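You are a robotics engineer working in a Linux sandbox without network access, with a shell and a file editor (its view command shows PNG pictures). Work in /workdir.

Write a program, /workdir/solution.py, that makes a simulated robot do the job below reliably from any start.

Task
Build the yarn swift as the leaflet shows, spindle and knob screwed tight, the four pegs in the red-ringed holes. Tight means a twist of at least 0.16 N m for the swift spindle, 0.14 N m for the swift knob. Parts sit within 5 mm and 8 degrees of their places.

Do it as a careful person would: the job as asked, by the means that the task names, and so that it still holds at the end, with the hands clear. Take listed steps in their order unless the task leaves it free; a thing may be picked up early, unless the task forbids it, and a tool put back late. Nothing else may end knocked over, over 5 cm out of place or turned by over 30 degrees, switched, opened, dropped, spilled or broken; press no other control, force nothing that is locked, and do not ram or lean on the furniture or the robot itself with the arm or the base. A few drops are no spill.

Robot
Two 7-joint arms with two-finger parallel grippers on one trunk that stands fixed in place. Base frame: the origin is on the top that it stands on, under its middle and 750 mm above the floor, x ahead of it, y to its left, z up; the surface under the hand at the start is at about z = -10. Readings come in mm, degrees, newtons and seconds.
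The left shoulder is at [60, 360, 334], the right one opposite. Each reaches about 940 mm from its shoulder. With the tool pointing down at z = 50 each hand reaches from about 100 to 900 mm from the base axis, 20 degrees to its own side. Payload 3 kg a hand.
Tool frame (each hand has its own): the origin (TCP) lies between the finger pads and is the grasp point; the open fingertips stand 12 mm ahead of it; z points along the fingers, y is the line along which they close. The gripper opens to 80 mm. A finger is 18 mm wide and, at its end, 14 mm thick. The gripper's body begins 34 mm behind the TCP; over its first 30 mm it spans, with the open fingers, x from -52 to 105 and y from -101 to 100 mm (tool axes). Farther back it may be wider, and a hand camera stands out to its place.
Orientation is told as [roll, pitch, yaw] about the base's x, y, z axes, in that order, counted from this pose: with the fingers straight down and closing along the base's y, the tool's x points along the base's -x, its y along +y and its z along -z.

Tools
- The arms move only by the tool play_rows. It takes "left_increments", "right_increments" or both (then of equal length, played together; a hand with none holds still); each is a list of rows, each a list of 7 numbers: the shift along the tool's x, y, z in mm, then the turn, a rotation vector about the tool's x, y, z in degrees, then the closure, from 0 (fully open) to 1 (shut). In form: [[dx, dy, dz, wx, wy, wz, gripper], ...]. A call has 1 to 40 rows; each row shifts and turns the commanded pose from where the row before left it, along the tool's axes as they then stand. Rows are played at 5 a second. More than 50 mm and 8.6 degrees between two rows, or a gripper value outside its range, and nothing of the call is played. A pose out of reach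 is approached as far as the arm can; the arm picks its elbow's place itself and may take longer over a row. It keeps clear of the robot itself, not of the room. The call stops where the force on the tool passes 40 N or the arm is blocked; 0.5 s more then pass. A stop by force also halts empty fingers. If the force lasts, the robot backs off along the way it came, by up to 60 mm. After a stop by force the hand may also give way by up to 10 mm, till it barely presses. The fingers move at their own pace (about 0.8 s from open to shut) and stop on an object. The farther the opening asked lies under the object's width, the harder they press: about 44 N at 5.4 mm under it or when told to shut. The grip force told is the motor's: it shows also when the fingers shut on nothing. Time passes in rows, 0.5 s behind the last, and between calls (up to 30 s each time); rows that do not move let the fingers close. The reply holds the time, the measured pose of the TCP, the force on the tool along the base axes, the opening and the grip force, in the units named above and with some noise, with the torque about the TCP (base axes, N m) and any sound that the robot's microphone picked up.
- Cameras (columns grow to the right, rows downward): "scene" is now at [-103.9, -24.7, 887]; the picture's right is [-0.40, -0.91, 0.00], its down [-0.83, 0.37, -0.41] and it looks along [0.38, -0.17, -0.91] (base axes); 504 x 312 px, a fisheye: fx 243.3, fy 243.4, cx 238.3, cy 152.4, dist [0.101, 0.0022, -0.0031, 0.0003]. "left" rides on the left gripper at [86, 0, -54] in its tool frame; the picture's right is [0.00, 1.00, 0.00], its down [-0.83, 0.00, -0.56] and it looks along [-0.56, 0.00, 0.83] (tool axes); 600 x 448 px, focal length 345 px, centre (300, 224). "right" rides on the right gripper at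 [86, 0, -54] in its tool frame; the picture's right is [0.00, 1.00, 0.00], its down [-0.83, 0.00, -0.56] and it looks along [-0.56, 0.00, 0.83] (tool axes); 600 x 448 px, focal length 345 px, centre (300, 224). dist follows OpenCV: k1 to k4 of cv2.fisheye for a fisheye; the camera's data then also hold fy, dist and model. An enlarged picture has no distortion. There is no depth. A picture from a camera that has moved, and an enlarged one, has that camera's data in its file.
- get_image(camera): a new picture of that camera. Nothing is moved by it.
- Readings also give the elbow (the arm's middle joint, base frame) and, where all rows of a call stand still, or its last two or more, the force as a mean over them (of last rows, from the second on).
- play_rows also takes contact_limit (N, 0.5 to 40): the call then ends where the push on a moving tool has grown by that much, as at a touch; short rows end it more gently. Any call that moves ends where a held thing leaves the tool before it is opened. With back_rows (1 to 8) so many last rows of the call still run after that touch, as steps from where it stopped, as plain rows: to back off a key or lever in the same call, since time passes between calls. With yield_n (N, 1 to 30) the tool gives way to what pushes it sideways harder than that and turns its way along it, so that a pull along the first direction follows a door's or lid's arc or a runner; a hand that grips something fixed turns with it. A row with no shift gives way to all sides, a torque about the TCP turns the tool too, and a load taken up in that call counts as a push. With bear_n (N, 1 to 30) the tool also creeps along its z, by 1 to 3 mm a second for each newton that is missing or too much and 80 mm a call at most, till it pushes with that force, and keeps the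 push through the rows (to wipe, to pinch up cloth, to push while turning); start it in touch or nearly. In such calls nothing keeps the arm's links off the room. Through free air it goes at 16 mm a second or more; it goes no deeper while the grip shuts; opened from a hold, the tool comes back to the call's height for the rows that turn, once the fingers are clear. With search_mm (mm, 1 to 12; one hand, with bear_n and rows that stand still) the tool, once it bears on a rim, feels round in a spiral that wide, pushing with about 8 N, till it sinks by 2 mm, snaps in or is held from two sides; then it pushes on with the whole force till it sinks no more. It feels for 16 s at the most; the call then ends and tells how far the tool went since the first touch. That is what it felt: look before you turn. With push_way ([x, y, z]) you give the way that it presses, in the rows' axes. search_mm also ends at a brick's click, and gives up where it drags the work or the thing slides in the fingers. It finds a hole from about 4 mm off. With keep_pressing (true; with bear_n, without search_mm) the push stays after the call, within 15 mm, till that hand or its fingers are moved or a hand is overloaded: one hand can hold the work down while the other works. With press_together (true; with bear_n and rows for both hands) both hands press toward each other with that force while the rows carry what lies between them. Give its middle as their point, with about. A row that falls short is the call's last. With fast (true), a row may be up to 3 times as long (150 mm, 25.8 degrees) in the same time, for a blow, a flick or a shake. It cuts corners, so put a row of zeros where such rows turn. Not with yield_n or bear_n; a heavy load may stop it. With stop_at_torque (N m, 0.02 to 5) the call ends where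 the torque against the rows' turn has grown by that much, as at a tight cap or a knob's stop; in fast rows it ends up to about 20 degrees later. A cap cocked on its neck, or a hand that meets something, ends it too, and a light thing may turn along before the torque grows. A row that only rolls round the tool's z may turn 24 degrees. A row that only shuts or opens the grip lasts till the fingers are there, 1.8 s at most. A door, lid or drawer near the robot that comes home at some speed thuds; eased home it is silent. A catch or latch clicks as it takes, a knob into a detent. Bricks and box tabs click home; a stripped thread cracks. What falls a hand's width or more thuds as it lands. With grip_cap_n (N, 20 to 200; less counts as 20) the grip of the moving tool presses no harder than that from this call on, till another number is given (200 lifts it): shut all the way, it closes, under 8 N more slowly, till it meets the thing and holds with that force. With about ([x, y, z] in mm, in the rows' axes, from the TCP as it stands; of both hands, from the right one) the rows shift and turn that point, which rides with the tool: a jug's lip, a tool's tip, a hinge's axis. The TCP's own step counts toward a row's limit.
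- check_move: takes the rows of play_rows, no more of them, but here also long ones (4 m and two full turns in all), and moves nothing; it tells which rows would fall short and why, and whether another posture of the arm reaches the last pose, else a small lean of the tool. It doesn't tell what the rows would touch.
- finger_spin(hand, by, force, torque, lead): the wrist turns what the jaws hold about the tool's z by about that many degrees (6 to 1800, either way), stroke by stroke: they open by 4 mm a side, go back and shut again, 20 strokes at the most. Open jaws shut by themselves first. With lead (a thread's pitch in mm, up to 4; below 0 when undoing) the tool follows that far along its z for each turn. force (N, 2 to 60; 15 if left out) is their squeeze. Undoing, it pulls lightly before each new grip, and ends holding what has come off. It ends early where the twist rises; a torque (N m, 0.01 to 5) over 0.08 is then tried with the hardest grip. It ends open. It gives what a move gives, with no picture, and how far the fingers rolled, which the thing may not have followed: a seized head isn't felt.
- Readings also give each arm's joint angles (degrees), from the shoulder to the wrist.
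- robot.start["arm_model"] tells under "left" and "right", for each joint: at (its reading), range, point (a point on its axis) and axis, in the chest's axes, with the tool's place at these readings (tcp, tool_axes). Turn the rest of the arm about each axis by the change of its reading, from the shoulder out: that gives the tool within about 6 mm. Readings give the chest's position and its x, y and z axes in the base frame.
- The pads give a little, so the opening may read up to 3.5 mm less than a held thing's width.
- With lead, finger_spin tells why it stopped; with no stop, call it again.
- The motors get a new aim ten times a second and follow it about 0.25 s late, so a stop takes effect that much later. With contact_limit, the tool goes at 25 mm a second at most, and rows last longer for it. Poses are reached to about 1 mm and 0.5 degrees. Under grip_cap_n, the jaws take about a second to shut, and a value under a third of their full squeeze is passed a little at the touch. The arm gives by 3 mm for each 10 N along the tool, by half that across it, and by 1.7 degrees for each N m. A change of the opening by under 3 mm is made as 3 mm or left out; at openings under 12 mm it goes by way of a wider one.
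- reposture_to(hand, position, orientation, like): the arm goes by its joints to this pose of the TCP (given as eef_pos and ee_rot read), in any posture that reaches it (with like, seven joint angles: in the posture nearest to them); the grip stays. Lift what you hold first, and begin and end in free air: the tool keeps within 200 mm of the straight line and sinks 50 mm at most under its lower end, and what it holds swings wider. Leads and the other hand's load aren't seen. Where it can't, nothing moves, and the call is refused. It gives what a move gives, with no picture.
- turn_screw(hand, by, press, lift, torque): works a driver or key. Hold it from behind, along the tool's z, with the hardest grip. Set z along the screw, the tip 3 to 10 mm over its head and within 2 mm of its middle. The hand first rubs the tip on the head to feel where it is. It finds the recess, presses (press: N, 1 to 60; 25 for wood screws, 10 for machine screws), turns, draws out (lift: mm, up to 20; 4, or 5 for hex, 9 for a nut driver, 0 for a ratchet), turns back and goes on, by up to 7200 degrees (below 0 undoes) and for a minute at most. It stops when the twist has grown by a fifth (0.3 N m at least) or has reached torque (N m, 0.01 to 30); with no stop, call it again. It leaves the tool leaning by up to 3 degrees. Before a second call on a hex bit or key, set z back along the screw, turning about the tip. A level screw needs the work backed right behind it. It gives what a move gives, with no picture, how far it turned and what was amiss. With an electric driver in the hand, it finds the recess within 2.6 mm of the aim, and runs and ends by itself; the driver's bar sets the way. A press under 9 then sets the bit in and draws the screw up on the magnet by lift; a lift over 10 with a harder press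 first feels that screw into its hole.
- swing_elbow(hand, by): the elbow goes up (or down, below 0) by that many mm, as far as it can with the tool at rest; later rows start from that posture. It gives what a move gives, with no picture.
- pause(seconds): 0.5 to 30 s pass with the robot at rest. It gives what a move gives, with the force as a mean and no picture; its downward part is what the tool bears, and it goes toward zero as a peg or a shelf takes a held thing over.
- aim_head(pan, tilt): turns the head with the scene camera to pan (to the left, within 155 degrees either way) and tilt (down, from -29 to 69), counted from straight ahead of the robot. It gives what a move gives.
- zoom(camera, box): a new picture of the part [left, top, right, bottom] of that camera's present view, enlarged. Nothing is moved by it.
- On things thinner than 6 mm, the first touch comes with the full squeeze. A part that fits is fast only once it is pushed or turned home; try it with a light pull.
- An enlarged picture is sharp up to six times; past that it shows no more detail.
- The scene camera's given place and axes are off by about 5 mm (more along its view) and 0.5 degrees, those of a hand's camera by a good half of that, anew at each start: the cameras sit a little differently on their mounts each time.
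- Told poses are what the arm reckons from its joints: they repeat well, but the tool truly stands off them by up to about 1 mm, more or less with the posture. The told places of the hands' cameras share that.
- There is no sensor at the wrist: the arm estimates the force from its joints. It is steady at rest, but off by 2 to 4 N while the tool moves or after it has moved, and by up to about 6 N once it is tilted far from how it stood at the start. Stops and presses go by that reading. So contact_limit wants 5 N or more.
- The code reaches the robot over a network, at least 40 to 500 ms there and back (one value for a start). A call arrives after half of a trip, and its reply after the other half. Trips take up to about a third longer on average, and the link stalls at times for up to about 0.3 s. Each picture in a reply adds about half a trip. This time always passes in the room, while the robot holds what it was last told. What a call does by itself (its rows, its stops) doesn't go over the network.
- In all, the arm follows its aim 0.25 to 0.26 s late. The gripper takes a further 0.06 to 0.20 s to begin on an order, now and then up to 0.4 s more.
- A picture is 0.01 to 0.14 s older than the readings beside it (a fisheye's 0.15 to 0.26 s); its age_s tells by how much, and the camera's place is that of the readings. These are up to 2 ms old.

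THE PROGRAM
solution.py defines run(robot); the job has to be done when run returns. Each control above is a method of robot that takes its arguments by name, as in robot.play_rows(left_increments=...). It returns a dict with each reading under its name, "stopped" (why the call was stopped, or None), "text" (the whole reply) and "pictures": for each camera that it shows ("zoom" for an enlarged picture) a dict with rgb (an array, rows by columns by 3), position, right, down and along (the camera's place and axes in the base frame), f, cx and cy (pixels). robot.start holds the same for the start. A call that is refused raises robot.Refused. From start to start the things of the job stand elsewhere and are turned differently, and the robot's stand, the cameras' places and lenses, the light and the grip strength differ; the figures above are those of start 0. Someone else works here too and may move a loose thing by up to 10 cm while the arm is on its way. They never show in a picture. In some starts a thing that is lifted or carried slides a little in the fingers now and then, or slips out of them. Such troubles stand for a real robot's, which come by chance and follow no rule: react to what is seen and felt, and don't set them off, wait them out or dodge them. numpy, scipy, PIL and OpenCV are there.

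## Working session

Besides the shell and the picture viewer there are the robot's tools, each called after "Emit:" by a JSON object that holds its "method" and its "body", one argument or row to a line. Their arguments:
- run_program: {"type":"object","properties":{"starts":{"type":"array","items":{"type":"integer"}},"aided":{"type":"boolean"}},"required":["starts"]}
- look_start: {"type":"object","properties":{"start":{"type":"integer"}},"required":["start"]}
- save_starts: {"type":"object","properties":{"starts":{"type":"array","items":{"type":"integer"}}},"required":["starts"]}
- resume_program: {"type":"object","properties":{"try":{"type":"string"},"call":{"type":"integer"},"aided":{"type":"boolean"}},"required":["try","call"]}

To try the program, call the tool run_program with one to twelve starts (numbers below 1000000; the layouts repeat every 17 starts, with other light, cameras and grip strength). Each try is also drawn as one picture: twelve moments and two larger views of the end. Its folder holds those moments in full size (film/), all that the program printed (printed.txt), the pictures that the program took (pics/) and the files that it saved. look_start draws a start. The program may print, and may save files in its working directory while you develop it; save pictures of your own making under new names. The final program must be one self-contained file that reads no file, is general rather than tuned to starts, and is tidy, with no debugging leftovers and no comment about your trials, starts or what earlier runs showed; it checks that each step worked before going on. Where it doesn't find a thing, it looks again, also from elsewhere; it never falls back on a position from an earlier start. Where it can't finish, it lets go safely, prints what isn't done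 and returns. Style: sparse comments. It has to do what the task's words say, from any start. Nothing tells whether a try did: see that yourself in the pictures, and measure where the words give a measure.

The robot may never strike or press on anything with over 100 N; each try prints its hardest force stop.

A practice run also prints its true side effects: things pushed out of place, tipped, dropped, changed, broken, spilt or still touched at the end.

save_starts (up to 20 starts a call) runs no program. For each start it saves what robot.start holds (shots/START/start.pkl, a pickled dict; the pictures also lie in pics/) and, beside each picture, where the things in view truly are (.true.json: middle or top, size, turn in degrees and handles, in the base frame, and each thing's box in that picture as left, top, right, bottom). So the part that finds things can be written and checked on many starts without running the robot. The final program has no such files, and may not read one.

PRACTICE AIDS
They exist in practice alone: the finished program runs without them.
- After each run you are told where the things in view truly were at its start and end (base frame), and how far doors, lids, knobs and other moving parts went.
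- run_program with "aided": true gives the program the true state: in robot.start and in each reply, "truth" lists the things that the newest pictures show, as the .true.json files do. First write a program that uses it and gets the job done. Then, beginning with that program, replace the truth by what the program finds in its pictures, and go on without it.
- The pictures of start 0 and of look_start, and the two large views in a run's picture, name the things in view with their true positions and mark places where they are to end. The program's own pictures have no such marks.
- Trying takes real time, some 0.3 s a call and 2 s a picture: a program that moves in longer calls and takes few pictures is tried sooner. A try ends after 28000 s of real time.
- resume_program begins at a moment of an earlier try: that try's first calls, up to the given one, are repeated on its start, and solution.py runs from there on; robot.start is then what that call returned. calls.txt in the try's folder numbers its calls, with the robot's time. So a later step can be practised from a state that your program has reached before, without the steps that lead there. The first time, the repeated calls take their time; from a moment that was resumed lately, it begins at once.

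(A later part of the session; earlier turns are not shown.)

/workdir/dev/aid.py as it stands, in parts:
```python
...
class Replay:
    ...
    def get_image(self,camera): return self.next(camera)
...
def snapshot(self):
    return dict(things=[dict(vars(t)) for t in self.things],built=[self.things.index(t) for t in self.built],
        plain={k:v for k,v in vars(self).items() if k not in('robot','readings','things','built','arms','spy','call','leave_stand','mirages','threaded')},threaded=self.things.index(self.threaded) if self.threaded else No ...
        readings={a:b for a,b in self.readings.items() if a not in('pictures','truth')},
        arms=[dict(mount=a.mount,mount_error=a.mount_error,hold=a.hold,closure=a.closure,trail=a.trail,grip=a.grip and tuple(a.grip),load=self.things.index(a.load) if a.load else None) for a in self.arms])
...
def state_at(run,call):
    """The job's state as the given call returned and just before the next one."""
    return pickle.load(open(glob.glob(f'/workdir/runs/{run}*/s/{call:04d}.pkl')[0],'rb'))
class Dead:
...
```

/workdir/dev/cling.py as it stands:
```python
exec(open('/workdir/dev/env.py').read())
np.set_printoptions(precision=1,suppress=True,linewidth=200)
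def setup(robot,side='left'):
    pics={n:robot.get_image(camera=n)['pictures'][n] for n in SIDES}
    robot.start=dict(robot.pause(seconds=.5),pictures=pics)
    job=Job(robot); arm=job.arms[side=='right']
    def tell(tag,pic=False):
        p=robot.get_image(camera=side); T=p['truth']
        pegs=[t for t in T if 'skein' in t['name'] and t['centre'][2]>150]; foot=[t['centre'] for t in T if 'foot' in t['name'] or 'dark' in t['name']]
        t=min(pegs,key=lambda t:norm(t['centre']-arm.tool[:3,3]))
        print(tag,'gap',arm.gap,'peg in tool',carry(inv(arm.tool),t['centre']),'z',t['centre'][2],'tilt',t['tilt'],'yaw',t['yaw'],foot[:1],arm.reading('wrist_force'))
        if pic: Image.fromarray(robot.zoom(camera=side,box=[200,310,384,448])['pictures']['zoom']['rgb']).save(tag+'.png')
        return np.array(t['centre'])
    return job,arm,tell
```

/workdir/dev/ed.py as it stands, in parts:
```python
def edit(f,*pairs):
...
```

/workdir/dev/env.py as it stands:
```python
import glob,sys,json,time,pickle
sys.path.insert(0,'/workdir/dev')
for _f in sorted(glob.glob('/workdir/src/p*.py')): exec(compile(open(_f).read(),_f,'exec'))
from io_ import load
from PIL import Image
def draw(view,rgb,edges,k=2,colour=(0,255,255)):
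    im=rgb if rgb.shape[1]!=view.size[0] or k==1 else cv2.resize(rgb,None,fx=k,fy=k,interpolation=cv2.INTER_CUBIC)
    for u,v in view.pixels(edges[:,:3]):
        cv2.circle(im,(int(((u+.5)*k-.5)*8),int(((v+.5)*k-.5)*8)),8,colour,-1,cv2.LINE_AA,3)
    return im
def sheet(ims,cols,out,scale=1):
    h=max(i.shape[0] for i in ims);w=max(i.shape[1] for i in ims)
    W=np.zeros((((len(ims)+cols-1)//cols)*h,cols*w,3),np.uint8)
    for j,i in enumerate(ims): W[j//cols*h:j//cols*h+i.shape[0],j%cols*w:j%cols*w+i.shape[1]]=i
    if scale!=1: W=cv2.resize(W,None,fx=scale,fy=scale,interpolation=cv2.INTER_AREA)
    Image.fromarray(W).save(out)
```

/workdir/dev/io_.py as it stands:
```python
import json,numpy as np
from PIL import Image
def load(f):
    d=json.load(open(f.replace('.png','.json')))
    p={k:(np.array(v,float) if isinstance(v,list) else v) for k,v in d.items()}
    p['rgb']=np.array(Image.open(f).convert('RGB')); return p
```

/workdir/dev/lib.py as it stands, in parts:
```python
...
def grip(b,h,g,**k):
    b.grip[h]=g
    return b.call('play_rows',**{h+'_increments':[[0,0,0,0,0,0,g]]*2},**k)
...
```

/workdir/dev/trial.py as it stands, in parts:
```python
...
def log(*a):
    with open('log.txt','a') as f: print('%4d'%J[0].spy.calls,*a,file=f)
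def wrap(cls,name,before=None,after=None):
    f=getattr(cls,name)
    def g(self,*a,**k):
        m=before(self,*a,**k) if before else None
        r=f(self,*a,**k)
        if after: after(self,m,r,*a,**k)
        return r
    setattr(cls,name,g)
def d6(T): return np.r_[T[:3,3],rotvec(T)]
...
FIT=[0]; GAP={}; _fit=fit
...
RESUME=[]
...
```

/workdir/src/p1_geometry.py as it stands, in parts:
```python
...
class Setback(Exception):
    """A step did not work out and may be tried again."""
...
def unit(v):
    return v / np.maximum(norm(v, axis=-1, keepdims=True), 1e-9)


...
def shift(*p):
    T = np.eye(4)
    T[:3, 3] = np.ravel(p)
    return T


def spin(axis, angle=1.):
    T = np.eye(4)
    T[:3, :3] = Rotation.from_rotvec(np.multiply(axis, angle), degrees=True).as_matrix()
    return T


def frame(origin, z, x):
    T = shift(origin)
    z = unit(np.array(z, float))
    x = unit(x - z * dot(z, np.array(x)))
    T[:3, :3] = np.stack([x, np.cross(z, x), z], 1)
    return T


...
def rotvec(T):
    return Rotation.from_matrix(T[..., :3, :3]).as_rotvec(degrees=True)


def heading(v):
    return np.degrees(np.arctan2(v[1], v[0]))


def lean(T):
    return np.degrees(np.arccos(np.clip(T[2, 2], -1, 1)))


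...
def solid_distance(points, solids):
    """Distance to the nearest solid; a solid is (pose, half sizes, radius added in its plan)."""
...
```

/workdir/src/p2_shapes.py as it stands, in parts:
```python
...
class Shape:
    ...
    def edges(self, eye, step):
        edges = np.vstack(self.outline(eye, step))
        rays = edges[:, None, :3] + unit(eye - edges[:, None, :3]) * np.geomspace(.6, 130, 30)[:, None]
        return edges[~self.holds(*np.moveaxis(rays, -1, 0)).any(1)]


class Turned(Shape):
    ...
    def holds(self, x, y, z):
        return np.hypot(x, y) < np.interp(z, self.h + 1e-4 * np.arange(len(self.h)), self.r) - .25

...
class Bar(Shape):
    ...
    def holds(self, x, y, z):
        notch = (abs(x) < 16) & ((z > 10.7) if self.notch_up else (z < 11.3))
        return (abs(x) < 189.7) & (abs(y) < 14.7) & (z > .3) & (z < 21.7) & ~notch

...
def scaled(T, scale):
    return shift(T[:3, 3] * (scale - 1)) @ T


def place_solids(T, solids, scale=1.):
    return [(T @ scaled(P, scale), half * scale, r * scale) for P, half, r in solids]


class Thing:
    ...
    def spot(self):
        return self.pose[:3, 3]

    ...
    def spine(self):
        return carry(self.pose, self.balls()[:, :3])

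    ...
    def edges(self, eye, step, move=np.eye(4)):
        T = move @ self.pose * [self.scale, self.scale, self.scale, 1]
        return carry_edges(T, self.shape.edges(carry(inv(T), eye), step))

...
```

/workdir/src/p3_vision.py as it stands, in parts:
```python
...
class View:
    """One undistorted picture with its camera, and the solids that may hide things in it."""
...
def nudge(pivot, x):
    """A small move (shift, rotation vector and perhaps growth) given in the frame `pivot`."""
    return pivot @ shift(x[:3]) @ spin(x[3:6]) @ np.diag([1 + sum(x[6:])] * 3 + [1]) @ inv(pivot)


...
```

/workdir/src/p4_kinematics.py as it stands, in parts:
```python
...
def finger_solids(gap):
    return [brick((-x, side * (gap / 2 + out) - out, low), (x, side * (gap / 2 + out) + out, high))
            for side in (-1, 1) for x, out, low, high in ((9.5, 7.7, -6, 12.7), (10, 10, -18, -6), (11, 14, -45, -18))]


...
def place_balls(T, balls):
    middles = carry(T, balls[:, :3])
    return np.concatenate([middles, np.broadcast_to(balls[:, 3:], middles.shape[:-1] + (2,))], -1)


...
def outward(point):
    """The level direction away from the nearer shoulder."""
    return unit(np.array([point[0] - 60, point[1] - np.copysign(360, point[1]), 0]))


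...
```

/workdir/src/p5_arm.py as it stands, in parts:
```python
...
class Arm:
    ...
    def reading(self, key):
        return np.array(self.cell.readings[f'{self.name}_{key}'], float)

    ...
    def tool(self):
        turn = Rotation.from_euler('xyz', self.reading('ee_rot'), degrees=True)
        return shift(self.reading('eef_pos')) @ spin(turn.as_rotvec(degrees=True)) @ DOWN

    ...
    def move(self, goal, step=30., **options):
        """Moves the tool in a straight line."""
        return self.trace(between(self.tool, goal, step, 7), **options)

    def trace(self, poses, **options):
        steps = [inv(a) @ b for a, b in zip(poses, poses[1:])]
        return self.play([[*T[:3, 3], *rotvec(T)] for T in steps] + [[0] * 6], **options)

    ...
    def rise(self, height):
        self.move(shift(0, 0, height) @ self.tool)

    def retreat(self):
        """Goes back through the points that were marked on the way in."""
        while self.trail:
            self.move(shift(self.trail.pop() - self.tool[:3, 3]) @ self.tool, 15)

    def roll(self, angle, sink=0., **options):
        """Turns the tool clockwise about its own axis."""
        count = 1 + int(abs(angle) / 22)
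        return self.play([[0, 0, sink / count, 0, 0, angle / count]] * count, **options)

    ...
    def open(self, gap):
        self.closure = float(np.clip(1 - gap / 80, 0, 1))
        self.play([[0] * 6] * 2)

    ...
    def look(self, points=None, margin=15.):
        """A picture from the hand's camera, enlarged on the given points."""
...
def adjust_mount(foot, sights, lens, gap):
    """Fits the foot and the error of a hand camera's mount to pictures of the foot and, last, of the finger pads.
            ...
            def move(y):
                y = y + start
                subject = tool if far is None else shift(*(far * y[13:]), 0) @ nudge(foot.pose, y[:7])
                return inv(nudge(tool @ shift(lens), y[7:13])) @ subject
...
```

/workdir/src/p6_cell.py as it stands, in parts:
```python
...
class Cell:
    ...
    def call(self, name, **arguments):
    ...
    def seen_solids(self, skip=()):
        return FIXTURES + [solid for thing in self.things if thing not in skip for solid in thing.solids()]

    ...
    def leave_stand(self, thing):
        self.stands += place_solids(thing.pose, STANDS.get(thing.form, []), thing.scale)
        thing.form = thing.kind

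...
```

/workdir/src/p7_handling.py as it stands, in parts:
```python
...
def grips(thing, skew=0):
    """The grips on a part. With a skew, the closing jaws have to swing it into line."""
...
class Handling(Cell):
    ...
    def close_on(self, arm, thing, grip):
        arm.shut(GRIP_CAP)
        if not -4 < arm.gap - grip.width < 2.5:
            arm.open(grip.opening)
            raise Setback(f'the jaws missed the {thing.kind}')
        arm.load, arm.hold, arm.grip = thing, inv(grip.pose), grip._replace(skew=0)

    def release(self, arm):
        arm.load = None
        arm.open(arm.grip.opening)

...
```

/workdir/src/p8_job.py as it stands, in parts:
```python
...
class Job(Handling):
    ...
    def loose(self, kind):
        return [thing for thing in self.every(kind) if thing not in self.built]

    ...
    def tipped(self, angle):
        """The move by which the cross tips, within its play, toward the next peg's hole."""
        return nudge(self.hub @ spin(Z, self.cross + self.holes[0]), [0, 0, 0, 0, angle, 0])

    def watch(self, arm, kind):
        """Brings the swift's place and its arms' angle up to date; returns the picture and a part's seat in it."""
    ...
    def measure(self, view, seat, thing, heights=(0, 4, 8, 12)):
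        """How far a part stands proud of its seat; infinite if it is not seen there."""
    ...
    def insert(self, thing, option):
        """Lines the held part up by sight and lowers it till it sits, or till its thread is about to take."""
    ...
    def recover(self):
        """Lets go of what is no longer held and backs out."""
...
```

View /tmp/s.png

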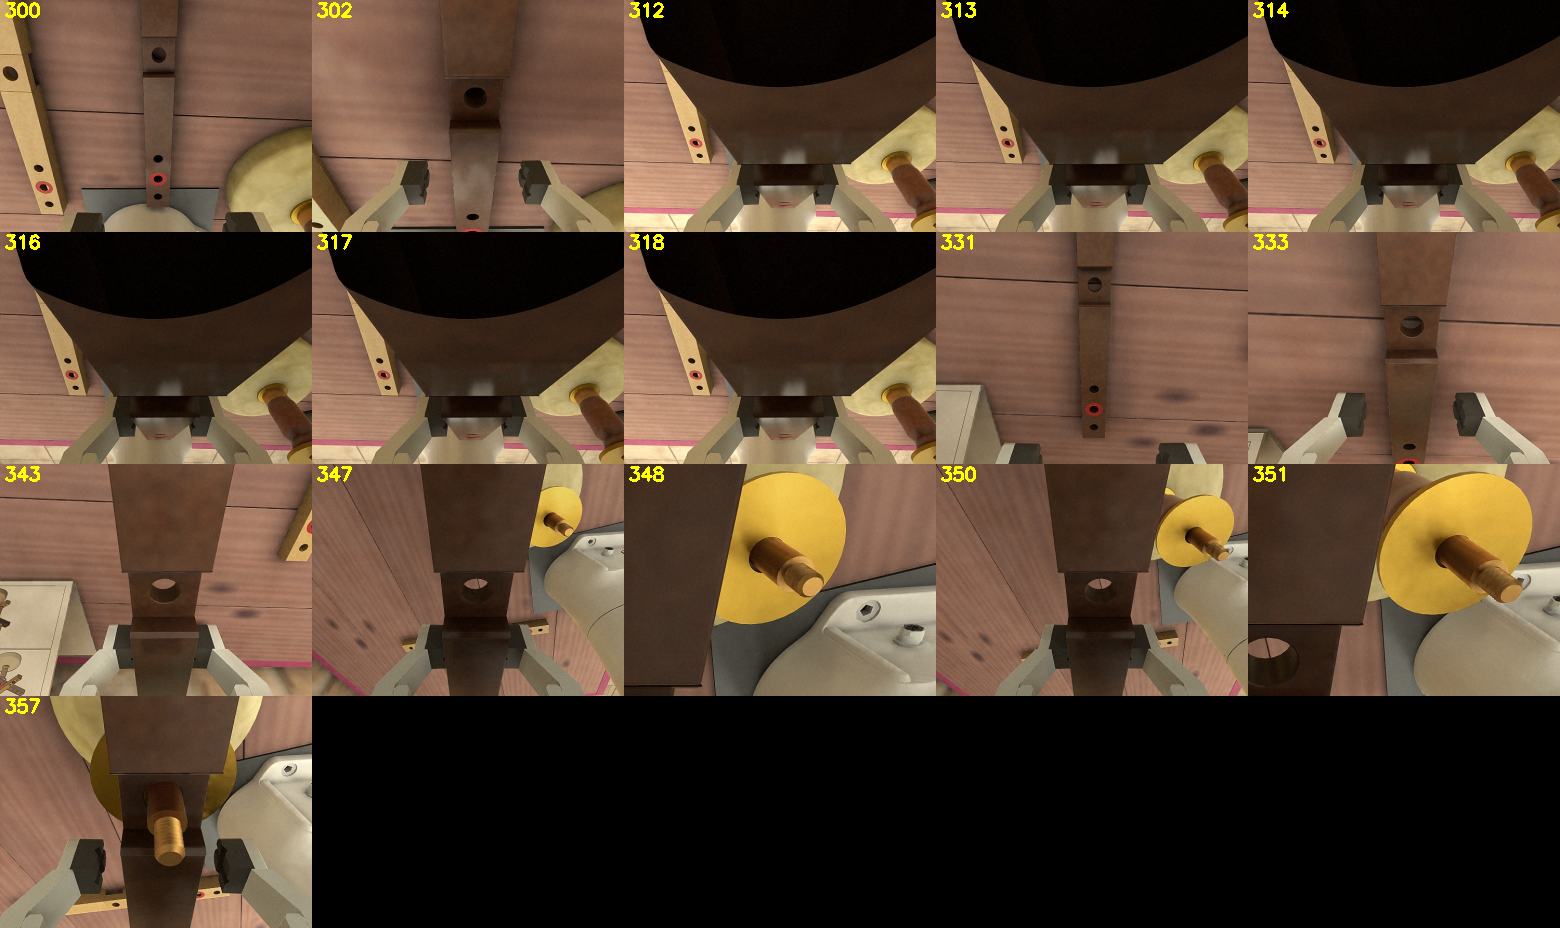

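```bash
cd /workdir && cat > dev/holds.py <<'E'
"""python dev/holds.py RUN scale call... : where a held peg sits in the tool, from an unaided run's pictures"""
exec(open('/workdir/dev/env.py').read())
np.set_printoptions(precision=1,suppress=True,linewidth=200)
d=glob.glob(f'/workdir/runs/{sys.argv[1]}*')[0]; s=float(sys.argv[2])
calls=[int(l.split()[0]) for l in open(d+'/calls.txt') if l.split()[-1]=='zoom']
fs=dict(zip(calls,sorted(glob.glob(d+'/pics/*_zoom.json'),key=lambda f:int(f.split('/')[-1].split('_')[0]))))
mount=frame((86,0,-54),(-.5615,0,.8274),Y)
for c in map(int,sys.argv[3:]):
    p=json.load(open(fs[c])); p['rgb']=np.array(Image.open(fs[c][:-4]+'png').convert('RGB')); v=View(p); tool=v.pose@inv(mount)
    v.blockers=place_solids(tool,finger_solids(13))
    t=Thing('peg','peg',tool@inv(shift(0,0,89*s)@DOWN),s)
    m,sc=fit(v,[t],[2,2,2,.5,2,.5],3,tool,starts=[nudge(tool,[0,0,z,0,a,0]) for z in (-3,0,3,6,9) for a in (-3,0,3)])
    H=inv(m@t.pose)@tool
    print(c,'%.2f'%sc,'tcp in peg',H[:3,3]/s,rotvec(H@DOWN),'tool',tool[:3,3],'lean %.1f'%lean(tool@DOWN))
E
python dev/holds.py 052_start228 1.055 491 495 498 526 529 534 537; grep -h "inspect peg" runs/04[89]*/log.txt runs/050*/log.txt | tr -d '[]' | awk '{n++; if ($7>2||$7<-2||$9>2||$9<-2) print} END{print n}'
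cat > solution.py <<'E'
exec(open('/workdir/dev/cling.py').read())
def run(robot):
    job,arm,tell=setup(robot)
    arm=min(job.arms,key=lambda a:a.tool[2,3]); arm.closure=1.
    for i in range(14):
        T=robot.get_image(camera=arm.name)['truth']
        print(arm.name,arm.tool[:3,3],arm.gap,arm.reading('wrist_force'),arm.reading('torque')*10,[(t['centre'],t['tilt']) for t in T if 'dark' in t['name']])
        arm.rise(12)
E
sed -n 302,313p runs/052_start232/calls.txt
```

```text
491 0.80 tcp in peg [-0.9 -0.9 92.4] [-0.   0.2 -0. ] tool [ 213.5 -152.   263.4] lean 0.2
495 0.81 tcp in peg [-2.3 -0.8 94.3] [-0.1  0.  -0. ] tool [ 30.   89.7 351.3] lean 0.6
498 0.78 tcp in peg [-2.6 -0.9 92.9] [ 0.  -0.8 -0. ] tool [ 30.1  89.  296. ] lean 0.6
526 0.72 tcp in peg [ 0.3 -0.9 86.7] [-0.2 -0.1  0. ] tool [ 207.5 -205.1  264. ] lean 0.1
529 0.75 tcp in peg [-0.6 -1.  90.1] [-0.1  0.7 -0. ] tool [127.1 -89.7 346.6] lean 0.3
534 0.76 tcp in peg [-0.6 -1.  90.1] [-0.   0.6 -0. ] tool [127.1 -89.7 346.6] lean 0.3
537 0.73 tcp in peg [-0.  -0.9 87.7] [-0.1  0.  -0. ] tool [128.1 -88.9 347.4] lean 0.7
 568  inspect peg 0.73 -1.4  0.1  2.1 -0.   0.1  0. 
 656  inspect peg 0.71 -0.5 -0.1  2.5 -0.1 -1.   0. 
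 724  inspect peg 0.80  0.3 -0.1 -2.2 -0.4 -0.3 -0. 
 501  inspect peg 0.82 -1.1  0.2  2.9  0.  -0.3  0. 
 601  inspect peg 0.78  0.7 -0.7 -2.1  0.2 -0.  -0. 
134
302 562.7 s zoom
303 564.0 s play_rows
304 565.2 s play_rows
305 566.5 s play_rows
306 568.6 s play_rows
307 569.8 s play_rows
308 570.9 s play_rows
309 572.7 s play_rows
310 574.2 s play_rows
311 577.1 s play_rows
312 577.4 s zoom
313 577.8 s zoom
```

Emit:
{"method": "resume_program", "body": {
  "try": "052_start232",
  "call": 310,
  "aided": true
}}

```text
start 232: the program ran to its end; ended at 598 s after 31 calls; force stops 0; side effects: swift lower is still touched; picture: runs/063_start232/film.png
truly, at the start (base frame, mm): limestone swift foot middle [168.0, 168.0, 33.0], turned 80.0 degrees; brass washer middle [340.0, 24.0, 24.0], turned -97.0 degrees; dark swift arm middle [334.0, 345.0, 9.0], turned 0.0 degrees; pale swift arm middle [320.0, 481.0, 9.0], turned 177.0 degrees; skein peg middle [203.0, 0.0, 61.0], turned -84.0 degrees; skein peg middle [208.0, -50.0, 61.0], turned -84.0 degrees; skein peg middle [213.0, -101.0, 61.0], turned -84.0 degrees; skein peg middle [218.0, -151.0, 61.0], turned -84.0 degrees; swift spindle middle [428.0, 103.0, 16.0], turned -100.0 degrees; swift knob middle [108.0, -147.0, 16.0], turned -132.0 degrees; leaflet middle [655.0, -86.0, 141.0], turned -91.0 degrees; washer block middle [340.0, 24.0, 14.0], turned -97.0 degrees
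truly, at the end (base frame, mm): limestone swift foot middle [168.0, 168.0, 33.0], turned 80.0 degrees; brass washer middle [168.0, 168.0, 142.0], turned 139.0 degrees; dark swift arm middle [334.0, 345.0, 217.0], turned 0.0 degrees; pale swift arm middle [320.0, 481.0, 9.0], turned 177.0 degrees; skein peg middle [203.0, 0.0, 61.0], turned -84.0 degrees; skein peg middle [208.0, -50.0, 61.0], turned -84.0 degrees; swift spindle middle [168.0, 168.0, 117.0], turned 176.0 degrees; swift knob middle [439.0, -121.0, 16.0], turned 145.0 degrees; washer block middle [340.0, 23.0, 14.0], turned -97.0 degrees
right [297.2 344.7  40.6] 30.1 [-0.2 -1.3 -2.6] [ 2.8 -1.3 -0.7] [([334.0, 345.0, 39.0], 5)]
right [298.  344.9  52.7] 30.1 [-0.2 -1.3 -4.3] [ 2.7 -1.8 -0.6] [([335.0, 345.0, 54.0], 10)]
right [297.8 344.6  65.2] 30.1 [ 0.8  0.7 -1.8] [-1.4 -1.   0.2] [([335.0, 345.0, 69.0], 14)]
right [297.6 345.3  76.7] 30.1 [-0.1 -0.4 -2.6] [ 1.3  0.3 -1.8] [([335.0, 345.0, 83.0], 19)]
right [297.6 344.8  89.1] 30.1 [-0.5 -1.4 -1.8] [ 0.6 -2.  -0.7] [([334.0, 345.0, 98.0], 23)]
right [298.4 344.3 101.3] 30.1 [ 1.3  0.7 -1.8] [ 0.7 -4.3 -0.8] [([335.0, 344.0, 111.0], 26)]
right [297.7 345.1 113.3] 30.1 [ 2.6  1.1 -2.6] [ 1.  -1.9 -2. ] [([335.0, 345.0, 122.0], 26)]
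right [297.4 345.  125.9] 30.1 [ 0.9 -1.2 -2.4] [ 4.4 -0.5 -2.8] [([335.0, 345.0, 134.0], 26)]
right [297.4 344.9 137.3] 30.1 [ 1.1 -1.3 -0.5] [2.1 0.6 1.1] [([335.0, 345.0, 145.0], 26)]
right [297.3 344.5 148.9] 30.1 [-0.7  0.  -2.5] [0.5 0.5 0.1] [([334.0, 344.0, 157.0], 26)]
right [297.3 344.4 160.8] 30.1 [ 0.5 -1.2 -1.2] [ 0.7  0.7 -1. ] [([334.0, 344.0, 169.0], 26)]
right [297.  344.8 172.5] 30.1 [ 0.9 -0.2 -2.3] [ 0.8 -0.1 -1.2] [([334.0, 345.0, 181.0], 26)]
right [297.3 344.6 185.2] 30.1 [-0.8  1.5 -0.8] [-1.6  0.6 -0.5] [([334.0, 344.0, 193.0], 26)]
right [297.2 344.9 196.8] 30.1 [ 0.6  0.7 -3. ] [ 0.1  0.9 -0.9] [([334.0, 345.0, 205.0], 26)]
```

```bash
cd /workdir && cat >> dev/cling.py <<'E'
def pry_test(robot,roll,angles,gap=24,hub=(171,53)):
    job,arm,tell=setup(robot)
    arm.open(gap)
    if roll: arm.roll(roll)
    T=arm.tool; radial=unit(np.r_[T[:2,3]-hub,0]); print('radial in tool',radial@T[:3,:3])
    for a in angles:
        st=arm.move(nudge(shift(T[:3,3]),[0,0,0,*(a*radial)])@T,contact_limit=15); tell('twist%d %s %s'%(a,bool(st),arm.reading('torque')))
    arm.open(35); tell('end')
E
cat > solution.py <<'E'
exec(open('/workdir/dev/cling.py').read())
def run(robot): pry_test(robot,0,(10,15,20,25,25,0,-10,-15,-20,-25,-25,0))
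E
```

```text
(no output)
```

Emit:
{"method": "resume_program", "body": {
  "try": "052_start228",
  "call": 507,
  "aided": true
}}

```text
start 228: the program ran to its end; ended at 902 s after 30 calls; force stops 0; side effects: none; picture: runs/064_start228/film.png
truly, at the start (base frame, mm): limestone swift foot middle [171.0, 53.0, 30.0], turned 6.0 degrees; brass washer middle [440.0, 65.0, 21.0], turned -124.0 degrees; dark swift arm middle [420.0, 254.0, 5.0], turned -4.0 degrees; pale swift arm middle [405.0, 406.0, 5.0], turned 22.0 degrees; skein peg middle [214.0, -151.0, 60.0], turned -96.0 degrees; skein peg middle [208.0, -204.0, 60.0], turned -96.0 degrees; skein peg middle [202.0, -256.0, 60.0], turned -96.0 degrees; skein peg middle [196.0, -308.0, 60.0], turned -96.0 degrees; swift spindle middle [440.0, -122.0, 12.0], turned -88.0 degrees; swift knob middle [442.0, -262.0, 12.0], turned -101.0 degrees; leaflet middle [626.0, -53.0, 120.0], turned -81.0 degrees; washer block middle [440.0, 65.0, 10.0], turned -124.0 degrees; peg block middle [205.0, -230.0, 4.0], turned -96.0 degrees
truly, at the end (base frame, mm): limestone swift foot middle [172.0, 53.0, 30.0], turned 5.0 degrees; dark swift arm middle [172.0, 53.0, 158.0], turned 165.0 degrees; pale swift arm middle [172.0, 53.0, 158.0], turned -104.0 degrees; skein peg middle [31.0, 91.0, 214.0], turned -18.0 degrees; skein peg middle [208.0, -204.0, 60.0], turned -96.0 degrees; skein peg middle [202.0, -256.0, 60.0], turned -96.0 degrees; skein peg middle [196.0, -308.0, 60.0], turned -96.0 degrees; swift spindle middle [172.0, 53.0, 118.0], turned 134.0 degrees; swift knob middle [172.0, 53.0, 190.0], turned 160.0 degrees; peg block middle [205.0, -230.0, 4.0], turned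 -96.0 degrees
radial in tool [-0.9 -0.5  0. ]
twist10 False [ 0.2 -0.1  0.2] gap 23.0 peg in tool [-0.2 -5.2 39.5] z 210.0 tilt 9 yaw -22.0 [[171.0, 53.0, 30.0]] [-0.8  1.7  2.8]
twist15 False [0.5 0.1 0.2] gap 23.2 peg in tool [ 0.2 -6.5 38.7] z 211.0 tilt 10 yaw -22.0 [[171.0, 53.0, 30.0]] [3.  3.1 2.6]
twist20 False [0.7 0.1 0.3] gap 23.2 peg in tool [ 0.1 -5.8 38.9] z 211.0 tilt 9 yaw -22.0 [[171.0, 53.0, 30.0]] [3.8 2.2 1.2]
twist25 False [ 1.  -0.4  0.2] gap 23.2 peg in tool [-0.5 -6.5 39.5] z 211.0 tilt 10 yaw -22.0 [[171.0, 53.0, 30.0]] [4.1 2.4 1.6]
twist25 False [ 0.8 -0.1  0.2] gap 23.2 peg in tool [ 0.3 -5.9 38.9] z 212.0 tilt 10 yaw -22.0 [[171.0, 53.0, 30.0]] [3.4 2.  1.3]
twist0 False [-0.1  0.5  0.1] gap 23.2 peg in tool [-0.6 -2.7 39.3] z 210.0 tilt 4 yaw -22.0 [[171.0, 53.0, 30.0]] [ 1.9  1.4 -0.3]
twist-10 False [-0.1  0.2 -0. ] gap 23.2 peg in tool [-1.5 -1.3 37.8] z 211.0 tilt 5 yaw -22.0 [[171.0, 53.0, 30.0]] [-3.5  2.1  0.8]
twist-15 False [-0.1  0.5 -0. ] gap 23.5 peg in tool [-1.3  0.1 37.4] z 213.0 tilt 8 yaw -22.0 [[171.0, 53.0, 30.0]] [-3.8  2.6  0. ]
twist-20 False [-0.2  0.8  0.1] gap 23.8 peg in tool [-2.3  3.7 37.2] z 212.0 tilt 9 yaw -22.0 [[171.0, 53.0, 30.0]] [-8.6  3.6  1.9]
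twist-25 False [-0.4  1.3  0.1] gap 24.0 peg in tool [-3.9  6.3 35.7] z 213.0 tilt 9 yaw -23.0 [[172.0, 53.0, 30.0]] [-10.    6.5   3.1]
twist-25 False [-0.   0.2  0. ] gap 23.2 peg in tool [-10.7  10.   32.3] z 214.0 tilt 2 yaw -18.0 [[172.0, 53.0, 30.0]] [0.5 1.6 1.1]
twist0 False [-0.1  0.3  0.1] gap 23.2 peg in tool [ 0.1 -1.  34.1] z 214.0 tilt 2 yaw -18.0 [[172.0, 53.0, 30.0]] [ 1.4  1.9 -0.9]
end gap 35.2 peg in tool [ 0.3 -0.9 34. ] z 214.0 tilt 2 yaw -18.0 [[172.0, 53.0, 30.0]] [-0.1  0.9  0.4]
```

```bash
cd /workdir && sed -i "s/tell('twist%d %s %s'%(a,bool(st),/tell('twist%d %d %s %s'%(a,norm(rotvec(inv(T)@arm.tool)),bool(st),/" dev/cling.py && cat > solution.py <<'E'
exec(open('/workdir/dev/cling.py').read())
def run(robot): pry_test(robot,-61,(-15,-20,-25,-25,-30,0,20,25,0),18)
E
```

```text
(no output)
```

Emit:
{"method": "resume_program", "body": {
  "try": "052_start228",
  "call": 507,
  "aided": true
}}

```text
start 228: the program ran to its end; ended at 900 s after 25 calls; force stops 0; side effects: none; picture: runs/065_start228/film.png
truly, at the start (base frame, mm): limestone swift foot middle [171.0, 53.0, 30.0], turned 6.0 degrees; brass washer middle [440.0, 65.0, 21.0], turned -124.0 degrees; dark swift arm middle [420.0, 254.0, 5.0], turned -4.0 degrees; pale swift arm middle [405.0, 406.0, 5.0], turned 22.0 degrees; skein peg middle [214.0, -151.0, 60.0], turned -96.0 degrees; skein peg middle [208.0, -204.0, 60.0], turned -96.0 degrees; skein peg middle [202.0, -256.0, 60.0], turned -96.0 degrees; skein peg middle [196.0, -308.0, 60.0], turned -96.0 degrees; swift spindle middle [440.0, -122.0, 12.0], turned -88.0 degrees; swift knob middle [442.0, -262.0, 12.0], turned -101.0 degrees; leaflet middle [626.0, -53.0, 120.0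], turned -81.0 degrees; washer block middle [440.0, 65.0, 10.0], turned -124.0 degrees; peg block middle [205.0, -230.0, 4.0], turned -96.0 degrees
truly, at the end (base frame, mm): limestone swift foot middle [171.0, 53.0, 30.0], turned 6.0 degrees; brass washer middle [171.0, 53.0, 144.0], turned -95.0 degrees; dark swift arm middle [172.0, 53.0, 158.0], turned 161.0 degrees; pale swift arm middle [172.0, 53.0, 158.0], turned -109.0 degrees; skein peg middle [32.0, 98.0, 215.0], turned 40.0 degrees; skein peg middle [208.0, -204.0, 60.0], turned -96.0 degrees; skein peg middle [202.0, -256.0, 60.0], turned -96.0 degrees; skein peg middle [196.0, -308.0, 60.0], turned -96.0 degrees; swift spindle middle [171.0, 53.0, 118.0], turned 135.0 degrees; swift knob middle [171.0, 53.0, 190.0], turned 161.0 degrees; peg block middle [205.0, -230.0, 4.0], turned -96.0 degrees
radial in tool [ 0. -1.  0.]
twist-15 12 False [-1.4  0.5 -0.2] gap 18.2 peg in tool [-2.3 -2.1 39. ] z 212.0 tilt 10 yaw 39.0 [[171.0, 53.0, 30.0]] [-1.  -2.4  2.6]
twist-20 16 False [-3.1  1.2 -0.3] gap 18.0 peg in tool [-4.4 -2.5 39.1] z 213.0 tilt 11 yaw 39.0 [[171.0, 53.0, 30.0]] [ 1.7 -3.5  3.4]
twist-25 31 False [ 0.1  0.1 -0.1] gap 18.2 peg in tool [-13.4   0.7  28.4] z 215.0 tilt 3 yaw 39.0 [[171.0, 53.0, 30.0]] [-0.9  1.  -0.8]
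twist-25 25 False [-0.1  0.1 -0. ] gap 18.2 peg in tool [-7.1  0.7 34.5] z 215.0 tilt 3 yaw 39.0 [[171.0, 53.0, 30.0]] [-0.8  1.2 -0.9]
twist-30 30 False [0.1 0.2 0. ] gap 18.2 peg in tool [-10.3  -0.6  34.3] z 215.0 tilt 3 yaw 39.0 [[171.0, 53.0, 30.0]] [ 0.5  1.3 -1.2]
twist0 0 False [-0.2  0.3  0.1] gap 18.2 peg in tool [ 8.   0.9 34.6] z 215.0 tilt 3 yaw 39.0 [[171.0, 53.0, 30.0]] [0.1 2.2 0.8]
twist20 13 False [-0.   0.2  0.1] gap 18.2 peg in tool [18.3 -1.  31.9] z 215.0 tilt 3 yaw 40.0 [[171.0, 53.0, 30.0]] [0.4 0.4 0.3]
twist25 12 False [-0.1  0.1  0.2] gap 18.2 peg in tool [19.1 -1.3 32.4] z 215.0 tilt 3 yaw 40.0 [[171.0, 53.0, 30.0]] [-0.9  0.2  0.8]
twist0 0 False [0.1 0.3 0.2] gap 18.2 peg in tool [ 9.2 -0.9 34.5] z 215.0 tilt 3 yaw 40.0 [[171.0, 53.0, 30.0]] [0.5 0.4 0.1]
end gap 35.2 peg in tool [ 9.3 -0.9 34.5] z 215.0 tilt 3 yaw 40.0 [[171.0, 53.0, 30.0]] [0.6 0.4 0.1]
```

```bash
cd /workdir && cat > solution.py <<'E'
exec(open('/workdir/dev/cling.py').read())
def run(robot): pry_test(robot,29,(-15,-20,-25,-25,-30,0,20,25,0),18)
E
```

```text
(no output)
```

Emit:
{"method": "resume_program", "body": {
  "try": "052_start228",
  "call": 507,
  "aided": true
}}

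```text
start 228: the program ran to its end; ended at 900 s after 25 calls; force stops 0; side effects: none; picture: runs/066_start228/film.png
truly, at the start (base frame, mm): limestone swift foot middle [171.0, 53.0, 30.0], turned 6.0 degrees; brass washer middle [440.0, 65.0, 21.0], turned -124.0 degrees; dark swift arm middle [420.0, 254.0, 5.0], turned -4.0 degrees; pale swift arm middle [405.0, 406.0, 5.0], turned 22.0 degrees; skein peg middle [214.0, -151.0, 60.0], turned -96.0 degrees; skein peg middle [208.0, -204.0, 60.0], turned -96.0 degrees; skein peg middle [202.0, -256.0, 60.0], turned -96.0 degrees; skein peg middle [196.0, -308.0, 60.0], turned -96.0 degrees; swift spindle middle [440.0, -122.0, 12.0], turned -88.0 degrees; swift knob middle [442.0, -262.0, 12.0], turned -101.0 degrees; leaflet middle [626.0, -53.0, 120.0], turned -81.0 degrees; washer block middle [440.0, 65.0, 10.0], turned -124.0 degrees; peg block middle [205.0, -230.0, 4.0], turned -96.0 degrees
truly, at the end (base frame, mm): limestone swift foot middle [171.0, 53.0, 30.0], turned 6.0 degrees; dark swift arm middle [171.0, 52.0, 158.0], turned 166.0 degrees; pale swift arm middle [171.0, 52.0, 158.0], turned -103.0 degrees; skein peg middle [31.0, 88.0, 214.0], turned -52.0 degrees; skein peg middle [208.0, -204.0, 60.0], turned -96.0 degrees; skein peg middle [202.0, -256.0, 60.0], turned -96.0 degrees; skein peg middle [196.0, -308.0, 60.0], turned -96.0 degrees; swift spindle middle [171.0, 53.0, 118.0], turned 135.0 degrees; swift knob middle [171.0, 53.0, 190.0], turned 160.0 degrees; peg block middle [205.0, -230.0, 4.0], turned -96.0 degrees
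radial in tool [-1. -0.  0.]
twist-15 14 False [-0.2  0.3  0. ] gap 18.2 peg in tool [-0.9  5.1 37.2] z 212.0 tilt 5 yaw -51.0 [[171.0, 53.0, 30.0]] [-1.2  0.7  1.1]
twist-20 19 False [0.2 0.3 0. ] gap 18.5 peg in tool [-0.7  7.9 36. ] z 213.0 tilt 6 yaw -51.0 [[171.0, 53.0, 30.0]] [-3.7  1.4 -0.9]
twist-25 24 False [-0.3  0.1 -0.1] gap 17.8 peg in tool [-0.8  8.8 35.6] z 213.0 tilt 9 yaw -51.0 [[171.0, 53.0, 30.0]] [-1.6 -0.9 -0.5]
twist-25 25 False [-0.3  0.2 -0.1] gap 18.0 peg in tool [-0.7  8.9 35.5] z 213.0 tilt 9 yaw -51.0 [[171.0, 53.0, 30.0]] [-0.6 -0.3  0.8]
twist-30 29 False [-0.5  0.4 -0.3] gap 20.0 peg in tool [-1.  11.3 34.4] z 214.0 tilt 10 yaw -52.0 [[171.0, 53.0, 30.0]] [-2.   0.1  1. ]
twist0 13 True [-0.   0.3  0.1] gap 17.8 peg in tool [-0.8  3.1 37.7] z 211.0 tilt 6 yaw -52.0 [[171.0, 53.0, 30.0]] [-0.4  1.5  0. ]
twist20 12 False [0.  0.2 0.1] gap 17.8 peg in tool [ 0.6 -5.8 34.3] z 214.0 tilt 4 yaw -52.0 [[171.0, 53.0, 30.0]] [0.9 0.9 0.1]
twist25 12 False [0.  0.2 0.1] gap 17.8 peg in tool [ 0.9 -6.6 34.4] z 214.0 tilt 4 yaw -52.0 [[171.0, 53.0, 30.0]] [ 0.7  0.3 -0.9]
twist0 0 False [-0.1  0.2  0.2] gap 17.8 peg in tool [ 0.6  1.9 35.9] z 214.0 tilt 4 yaw -52.0 [[171.0, 53.0, 30.0]] [1.2 1.2 0.2]
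end gap 34.8 peg in tool [ 0.7  1.9 35.8] z 214.0 tilt 4 yaw -52.0 [[171.0, 53.0, 30.0]] [1.1 1.3 0.1]
```

```bash
cd /workdir && cat dev/ed.py && python - <<'E'
import sys; sys.path.insert(0,'dev')
from ed import edit
edit('p8',
('''    def tipped(self, angle):
        """The move by which the cross tips, within its play, toward the next peg's hole."""
        return nudge(self.hub @ spin(Z, self.cross + self.holes[0]), [0, 0, 0, 0, angle, 0])
''','''    def tipped(self, angle, turn=0.):
        """The move by which the cross tips, within its play, toward the next peg's hole, and turns."""
        return nudge(self.hub @ spin(Z, self.cross + self.holes[0]), [0, 0, 0, 0, angle, turn])
'''),
('''        move, score = fit(view, marks, [depth, 3, .1, tip, tip, 3], 5, self.hub @ spin(Z, heading(sight)),
                          self.seen_solids(marks), map(self.tipped, tips))
''','''        for turns in ((0,), (0, 3, -3, 6, -6)):
            move, score = fit(view, marks, [depth, 3, .1, tip, tip, 3], 5, self.hub @ spin(Z, heading(sight)),
                              self.seen_solids(marks), [self.tipped(angle, turn) for angle in tips for turn in turns])
            if score > .6 or kind != 'peg':
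                break
'''),
('''            self.release(arm)
            held, thing.pose = thing.pose, self.seat(thing.kind)
            proud = self.measure(*self.watch(arm, thing.kind), thing)
            if proud < SEATED + .1 * (force - 20):
                return
            self.close_on(arm, thing, arm.grip)
            arm.hold = inv(arm.tool) @ shift(0, 0, thing.spot[2] - held[2, 3]) @ held
        raise Setback(f'the {thing.kind} did not go home')
''','''            held = thing.pose
            if self.let_go(arm, thing) < SEATED + .1 * (force - 20):
                return
            self.close_on(arm, thing, arm.grip)
            arm.hold = inv(arm.tool) @ shift(0, 0, thing.spot[2] - held[2, 3]) @ held
        raise Setback(f'the {thing.kind} did not go home')

    def let_go(self, arm, thing):
        """Frees an inserted part from the jaws; tells how far it stands proud."""
        self.release(arm)
        for angle in (26, 30, 34, None):
            if thing.kind != 'peg' or not self.clings(arm, thing):
                break
            if not angle:
                self.close_on(arm, thing, arm.grip)
                raise Setback('the peg clings to a finger')
            self.rock(arm, thing, angle)
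        try:
            view, seat = self.watch(arm, thing.kind)
        finally:
            thing.pose = self.seat(thing.kind)
        return self.measure(view, seat, thing)

    @staticmethod
    def clings(arm, peg):
        """Whether a peg has gone along with one of the opened fingers."""
        tool, play = arm.tool, (arm.gap - arm.grip.width) / 2
        move, score = fit(arm.look(tool[:3, 3], 28), [peg], [1, 3, 2, 3, 1, .1], 3, tool,
                          starts=[shift(aside * tool[:3, 1]) for aside in np.linspace(-play, play, 7)])
        return score > .3 and abs((inv(tool) @ move @ tool)[1, 3]) > play - 2.5

    def rock(self, arm, peg, angle):
        """Pries a seated peg off the pads. Rocking about the line to the hub twists it and does not push the foot."""
        start, line, solids = arm.tool, self.seat('peg')[:3, 0], self.solids([peg])
        arm.open(arm.grip.width + 5)
        for way in (angle, -angle):
            sweep = [nudge(shift(start[:3, 3]), [0, 0, 0, *(part * line)]) @ start for part in np.linspace(0, way, 12)]
            balls = place_balls(np.array(sweep), HAND_BALLS)
            free = np.cumprod((solid_distance(balls[..., :3], solids) - balls[..., 3]).min(1) > 8).sum()
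            if free:
                arm.trace(sweep[:free] + [sweep[free - 1]] * 8, contact_limit=15)
                arm.move(start)
        arm.open(arm.grip.opening)
'''))
edit('p7',
('''        self.leave_stand(thing)
        arm.retreat()
''','''        self.leave_stand(thing)
        if thing.is_bar:
            self.ease_out(arm, thing)
        arm.retreat()

    def ease_out(self, arm, bar):
        """Has a bar drawn away from the robot's base before it is lifted, since its end can catch there."""
        room = solid_distance(bar.spine, arm.keep_out)
        away = max(25 - room.min(), 0) * outward(bar.spine[room.argmin()])
        if away.any() and solid_distance(bar.spine + away, self.solids()).min() > 22:
            arm.trail = [point + away for point in arm.trail + [arm.tool[:3, 3] + 3 * Z]]
'''),
('''        rests = [scaled(T, self.scale) for form, T, _, _ in RESTS[thing.kind] if form == thing.kind]
        rests = [shift(0, 0, T[2, 3]) @ spin(Z, turn) @ spin(rotvec(T)) for T in rests
                 for turn in range(0, 360, 45 if thing.is_bar or lean(T) > 45 else 360)]
''','''        rests = [Thing(form, form, spin(rotvec(T)), self.scale) for form, T, _, _ in RESTS[thing.kind]
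                 if form == thing.kind]
        rests = [shift(0, 0, -rest.heights.min()) @ spin(Z, turn) @ rest.pose for rest in rests
                 for turn in range(0, 360, 45 if thing.is_bar or lean(rest.pose) > 45 else 360)]
'''),
('''        best, top = Option(), max(thing.edges(thing.spot + 1e3 * Z, 4)[:, 2])
''','''        best, top = Option(), thing.heights.max()
'''))
edit('p2',
('''    def at(self, *point):
''','''    @property
    def heights(self):
        return np.vstack([self.edges(self.spot + far * Z, 4) for far in (1e3, -1e3)])[:, 2]

    def at(self, *point):
'''))
E
python - <<'E'
exec(open('/workdir/dev/env.py').read())
for k in ORDER[:6]:
    for form,T,_,_ in RESTS[k]:
        if form==k:
            t=Thing(k,k,T,1.); print(k,round(lean(T)),t.heights.min().round(1),t.heights.max().round(1),max(t.edges(t.spot+1e3*Z,4)[:,2]).round(1))
E
```

```text
def edit(f,*pairs):
    import glob
    f=f if '/' in f else glob.glob(f'/workdir/src/{f}*.py')[0]
    s=open(f).read()
    for p in pairs:
        if len(p)==2:
            assert s.count(p[0])==1,(f,p[0],s.count(p[0])); s=s.replace(*p)
        else:
            a=s.index(p[0]); b=s.index(p[1],a) if p[1] else len(s); s=s[:a]+p[2]+s[b:]
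    open(f,'w').write(s)
spindle 90 0.0 36.0 36.0
spindle 0 0.0 125.0 125.0
washer 0 0.0 4.0 4.0
washer 10 0.2 13.8 13.8
washer 40 -0.5 38.5 38.5
dark arm 0 0.0 22.0 22.0
dark arm 90 0.0 30.0 30.0
dark arm 180 -0.0 22.0 22.0
pale arm 0 0.0 22.0 22.0
pale arm 90 0.0 30.0 30.0
pale arm 180 -0.0 22.0 22.0
knob 0 0.0 28.7 28.7
knob 94 6.4 28.2 28.2
knob 152 9.6 40.0 40.0
knob 118 11.6 37.0 37.0
knob 180 7.3 36.0 36.0
peg 90 0.2 18.2 18.2
peg 104 1.1 39.9 39.9
peg 0 23.5 137.0 137.0
```

```bash
cd /workdir && python - <<'E'
import sys; sys.path.insert(0,'dev')
from ed import edit
edit('p2',("np.vstack([self.edges(self.spot + far * Z, 4) for far in (1e3, -1e3)])[:, 2]","np.vstack([self.edges(self.spot + 1e3 * side, 4) for side in (X, Y, Z)])[:, 2]"))
E
python - <<'E'
exec(open('/workdir/dev/env.py').read())
for k in ORDER[:6]:
    print(k,[(round(lean(T)),*np.round([f(Thing(form,form,spin(Z,33)@T,1.).heights) for f in (min,max)],1).tolist()) for form,T,_,_ in RESTS[k]])
E
cat > dev/state228.py <<'E'
"""A saved state for resuming the unaided try 052_start228 at call 507, rebuilt from its pictures and the told truth."""
exec(open('/workdir/dev/env.py').read()); exec(open('/workdir/dev/aid.py').read())
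import os
np.set_printoptions(precision=2,suppress=True,linewidth=200)
d='/workdir/runs/052_start228'
fs=sorted(glob.glob(d+'/pics/*_zoom.json'),key=lambda f:int(f.split('/')[-1].split('_')[0]))
def pic(f):
    p=json.load(open(f)); p['rgb']=np.array(Image.open(f[:-4]+'png').convert('RGB')); return p
Dead.start=dict(pickle.load(open('/workdir/shots/228/start.pkl','rb')))
job=Job(Dead()); feet=[]
for arm,i in zip(job.arms,(7,13)):
    V=[View(pic(f)) for f in fs[i:i+6]]
    for v in V: v.blockers=FIXTURES+place_solids(v.pose@inv(arm.mount),finger_solids(24.2))
    foot=Thing('foot','foot',shift(171,53,-7),1.055)
    foot,arm.mount_error=adjust_mount(foot,[(v.pose@inv(arm.mount),v,far) for v,far in zip(V[1:],(1,1,0,0,None))],arm.mount[:3,3],24.2)
    print(foot.spot,foot.scale,foot.score); feet.append(foot)
job.table,job.scale=z0,s=np.mean([(f.spot[2],f.scale) for f in feet],0); job.floor=z0+140
foot.pose,foot.scale=shift(*foot.spot[:2],z0),s
job.built=[foot]; job.cross=165.
job.built+=[Thing(k,k,job.seat(k),s) for k in ORDER[:5]]
pegs=[Thing('peg','peg in block',shift(x,y,z0+5*s),s) for x,y in ((208,-204),(202,-256),(196,-308))]
held=Thing('peg','peg',shift(0,0,-2)@job.seat('peg'),s)
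job.things=job.built+pegs+[held,Thing('leaflet','leaflet',shift(626,-53,z0)@spin(Z,-81)@shift(0,-91,0),.94)]
job.stands=place_solids(shift(440,65,z0+24*s),STANDS['washer on block'],s)+place_solids(shift(214,-151,z0+5*s),STANDS['peg in block'],s)
job.top=state_at('050_start194',100)['plain']['top']; job.walls=place_solids(job.top,WALLS)
a=job.arms[0]; a.grip=grips(held)[0]; a.closure=1-35.3/80; a.trail=[np.array([30.,89.7,351.3]),np.array([30.1,89,296])]
os.makedirs(d+'/s',exist_ok=True); pickle.dump(snapshot(job),open(d+'/s/0507.pkl','wb'))
E
echo $((194%17)) $((228%17))
```

```text
spindle [(90, 0.0, 36.0), (0, 0.0, 125.0)]
washer [(0, 0.0, 28.0), (0, 0.0, 4.0), (10, 0.2, 13.8), (40, -0.5, 38.5)]
dark arm [(0, 0.0, 22.0), (90, 0.0, 30.0), (180, -0.0, 22.0)]
pale arm [(0, 0.0, 22.0), (90, 0.0, 30.0), (180, -0.0, 22.0)]
knob [(0, 0.0, 36.0), (94, -0.5, 32.1), (152, 0.2, 40.0), (118, -0.1, 37.0), (180, 0.0, 36.0)]
peg [(0, 21.0, 121.0), (90, -0.1, 18.5), (104, -0.1, 39.9), (0, 21.0, 137.0)]
7 7
```

Emit:
{"method": "save_starts", "body": {
  "starts": [228]
}}

```text
shots/228: start.pkl, pics/000_scene.true.json, pics/000_right.true.json, pics/000_left.true.json
```

```bash
cd /workdir && python dev/state228.py && cat >> dev/trial.py <<'E'
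_clings=Job.clings
def _cl(arm,peg):
    r=_clings(arm,peg); log(' clings',r,'%.2f'%FIT[0],d6(inv(arm.tool)@MOVE[0]@arm.tool)); return r
Job.clings=staticmethod(_cl)
MOVE=[0]; _fit2=fit
def fit(*a,**k):
    r=_fit2(*a,**k); MOVE[0]=r[0]; return r
wrap(Job,'rock',lambda s,a,p,an:log('rock',an))
wrap(Job,'ease_out',lambda s,a,b:len(a.trail),lambda s,m,r,a,b:len(a.trail)>m and log('ease_out',a.trail[-1]-a.tool[:3,3]))
E
cat > solution.py <<'E'
exec(open('/workdir/dev/trial.py').read()); STOP['setbacks']=8
RESUME[:]=['052_start228',507]
_build=Job.build
def build(self):
    arm,peg=self.arms[0],self.loose('peg')[-1]
    peg.pose=arm.tool@inv(shift(0,0,94*self.scale)@DOWN)
    log('proud',self.let_go(arm,peg))
    peg.pose=self.seat('peg'); self.built.append(peg); self.holes.pop(0); self.recover()
    _build(self)
Job.build=build
E
```

```text
[171.16  52.43  -6.38] 1.0518594533169288 0.7996725481704615
[171.38  52.8   -6.6 ] 1.051132983884418 0.8045630428631582
```

Emit:
{"method": "resume_program", "body": {
  "try": "052_start228",
  "call": 507,
  "aided": true
}}

```text
start 228: the program ran to its end; ended at 1098 s after 125 calls; force stops 0; side effects: none; picture: runs/068_start228/film.png
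truly, at the start (base frame, mm): limestone swift foot middle [171.0, 53.0, 30.0], turned 6.0 degrees; brass washer middle [440.0, 65.0, 21.0], turned -124.0 degrees; dark swift arm middle [420.0, 254.0, 5.0], turned -4.0 degrees; pale swift arm middle [405.0, 406.0, 5.0], turned 22.0 degrees; skein peg middle [214.0, -151.0, 60.0], turned -96.0 degrees; skein peg middle [208.0, -204.0, 60.0], turned -96.0 degrees; skein peg middle [202.0, -256.0, 60.0], turned -96.0 degrees; skein peg middle [196.0, -308.0, 60.0], turned -96.0 degrees; swift spindle middle [440.0, -122.0, 12.0], turned -88.0 degrees; swift knob middle [442.0, -262.0, 12.0], turned -101.0 degrees; leaflet middle [626.0, -53.0, 120.0], turned -81.0 degrees; washer block middle [440.0, 65.0, 10.0], turned -124.0 degrees; peg block middle [205.0, -230.0, 4.0], turned -96.0 degrees
truly, at the end (base frame, mm): limestone swift foot middle [171.0, 53.0, 30.0], turned 6.0 degrees; dark swift arm middle [171.0, 52.0, 158.0], turned 162.0 degrees; pale swift arm middle [171.0, 52.0, 158.0], turned -108.0 degrees; skein peg middle [31.0, 94.0, 214.0], turned -21.0 degrees; skein peg middle [126.0, -85.0, 214.0], turned 94.0 degrees; skein peg middle [309.0, 7.0, 214.0], turned -24.0 degrees; skein peg middle [216.0, 192.0, 214.0], turned -146.0 degrees; swift spindle middle [171.0, 53.0, 118.0], turned 136.0 degrees; swift knob middle [171.0, 53.0, 190.0], turned 162.0 degrees
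The swift is built.
```

```bash
cd /workdir && cut -c1-150 runs/067_start228/log.txt | grep -v "track\|inspect\| gap \|short"
```

```text
cut: runs/067_start228/log.txt: No such file or directory
```

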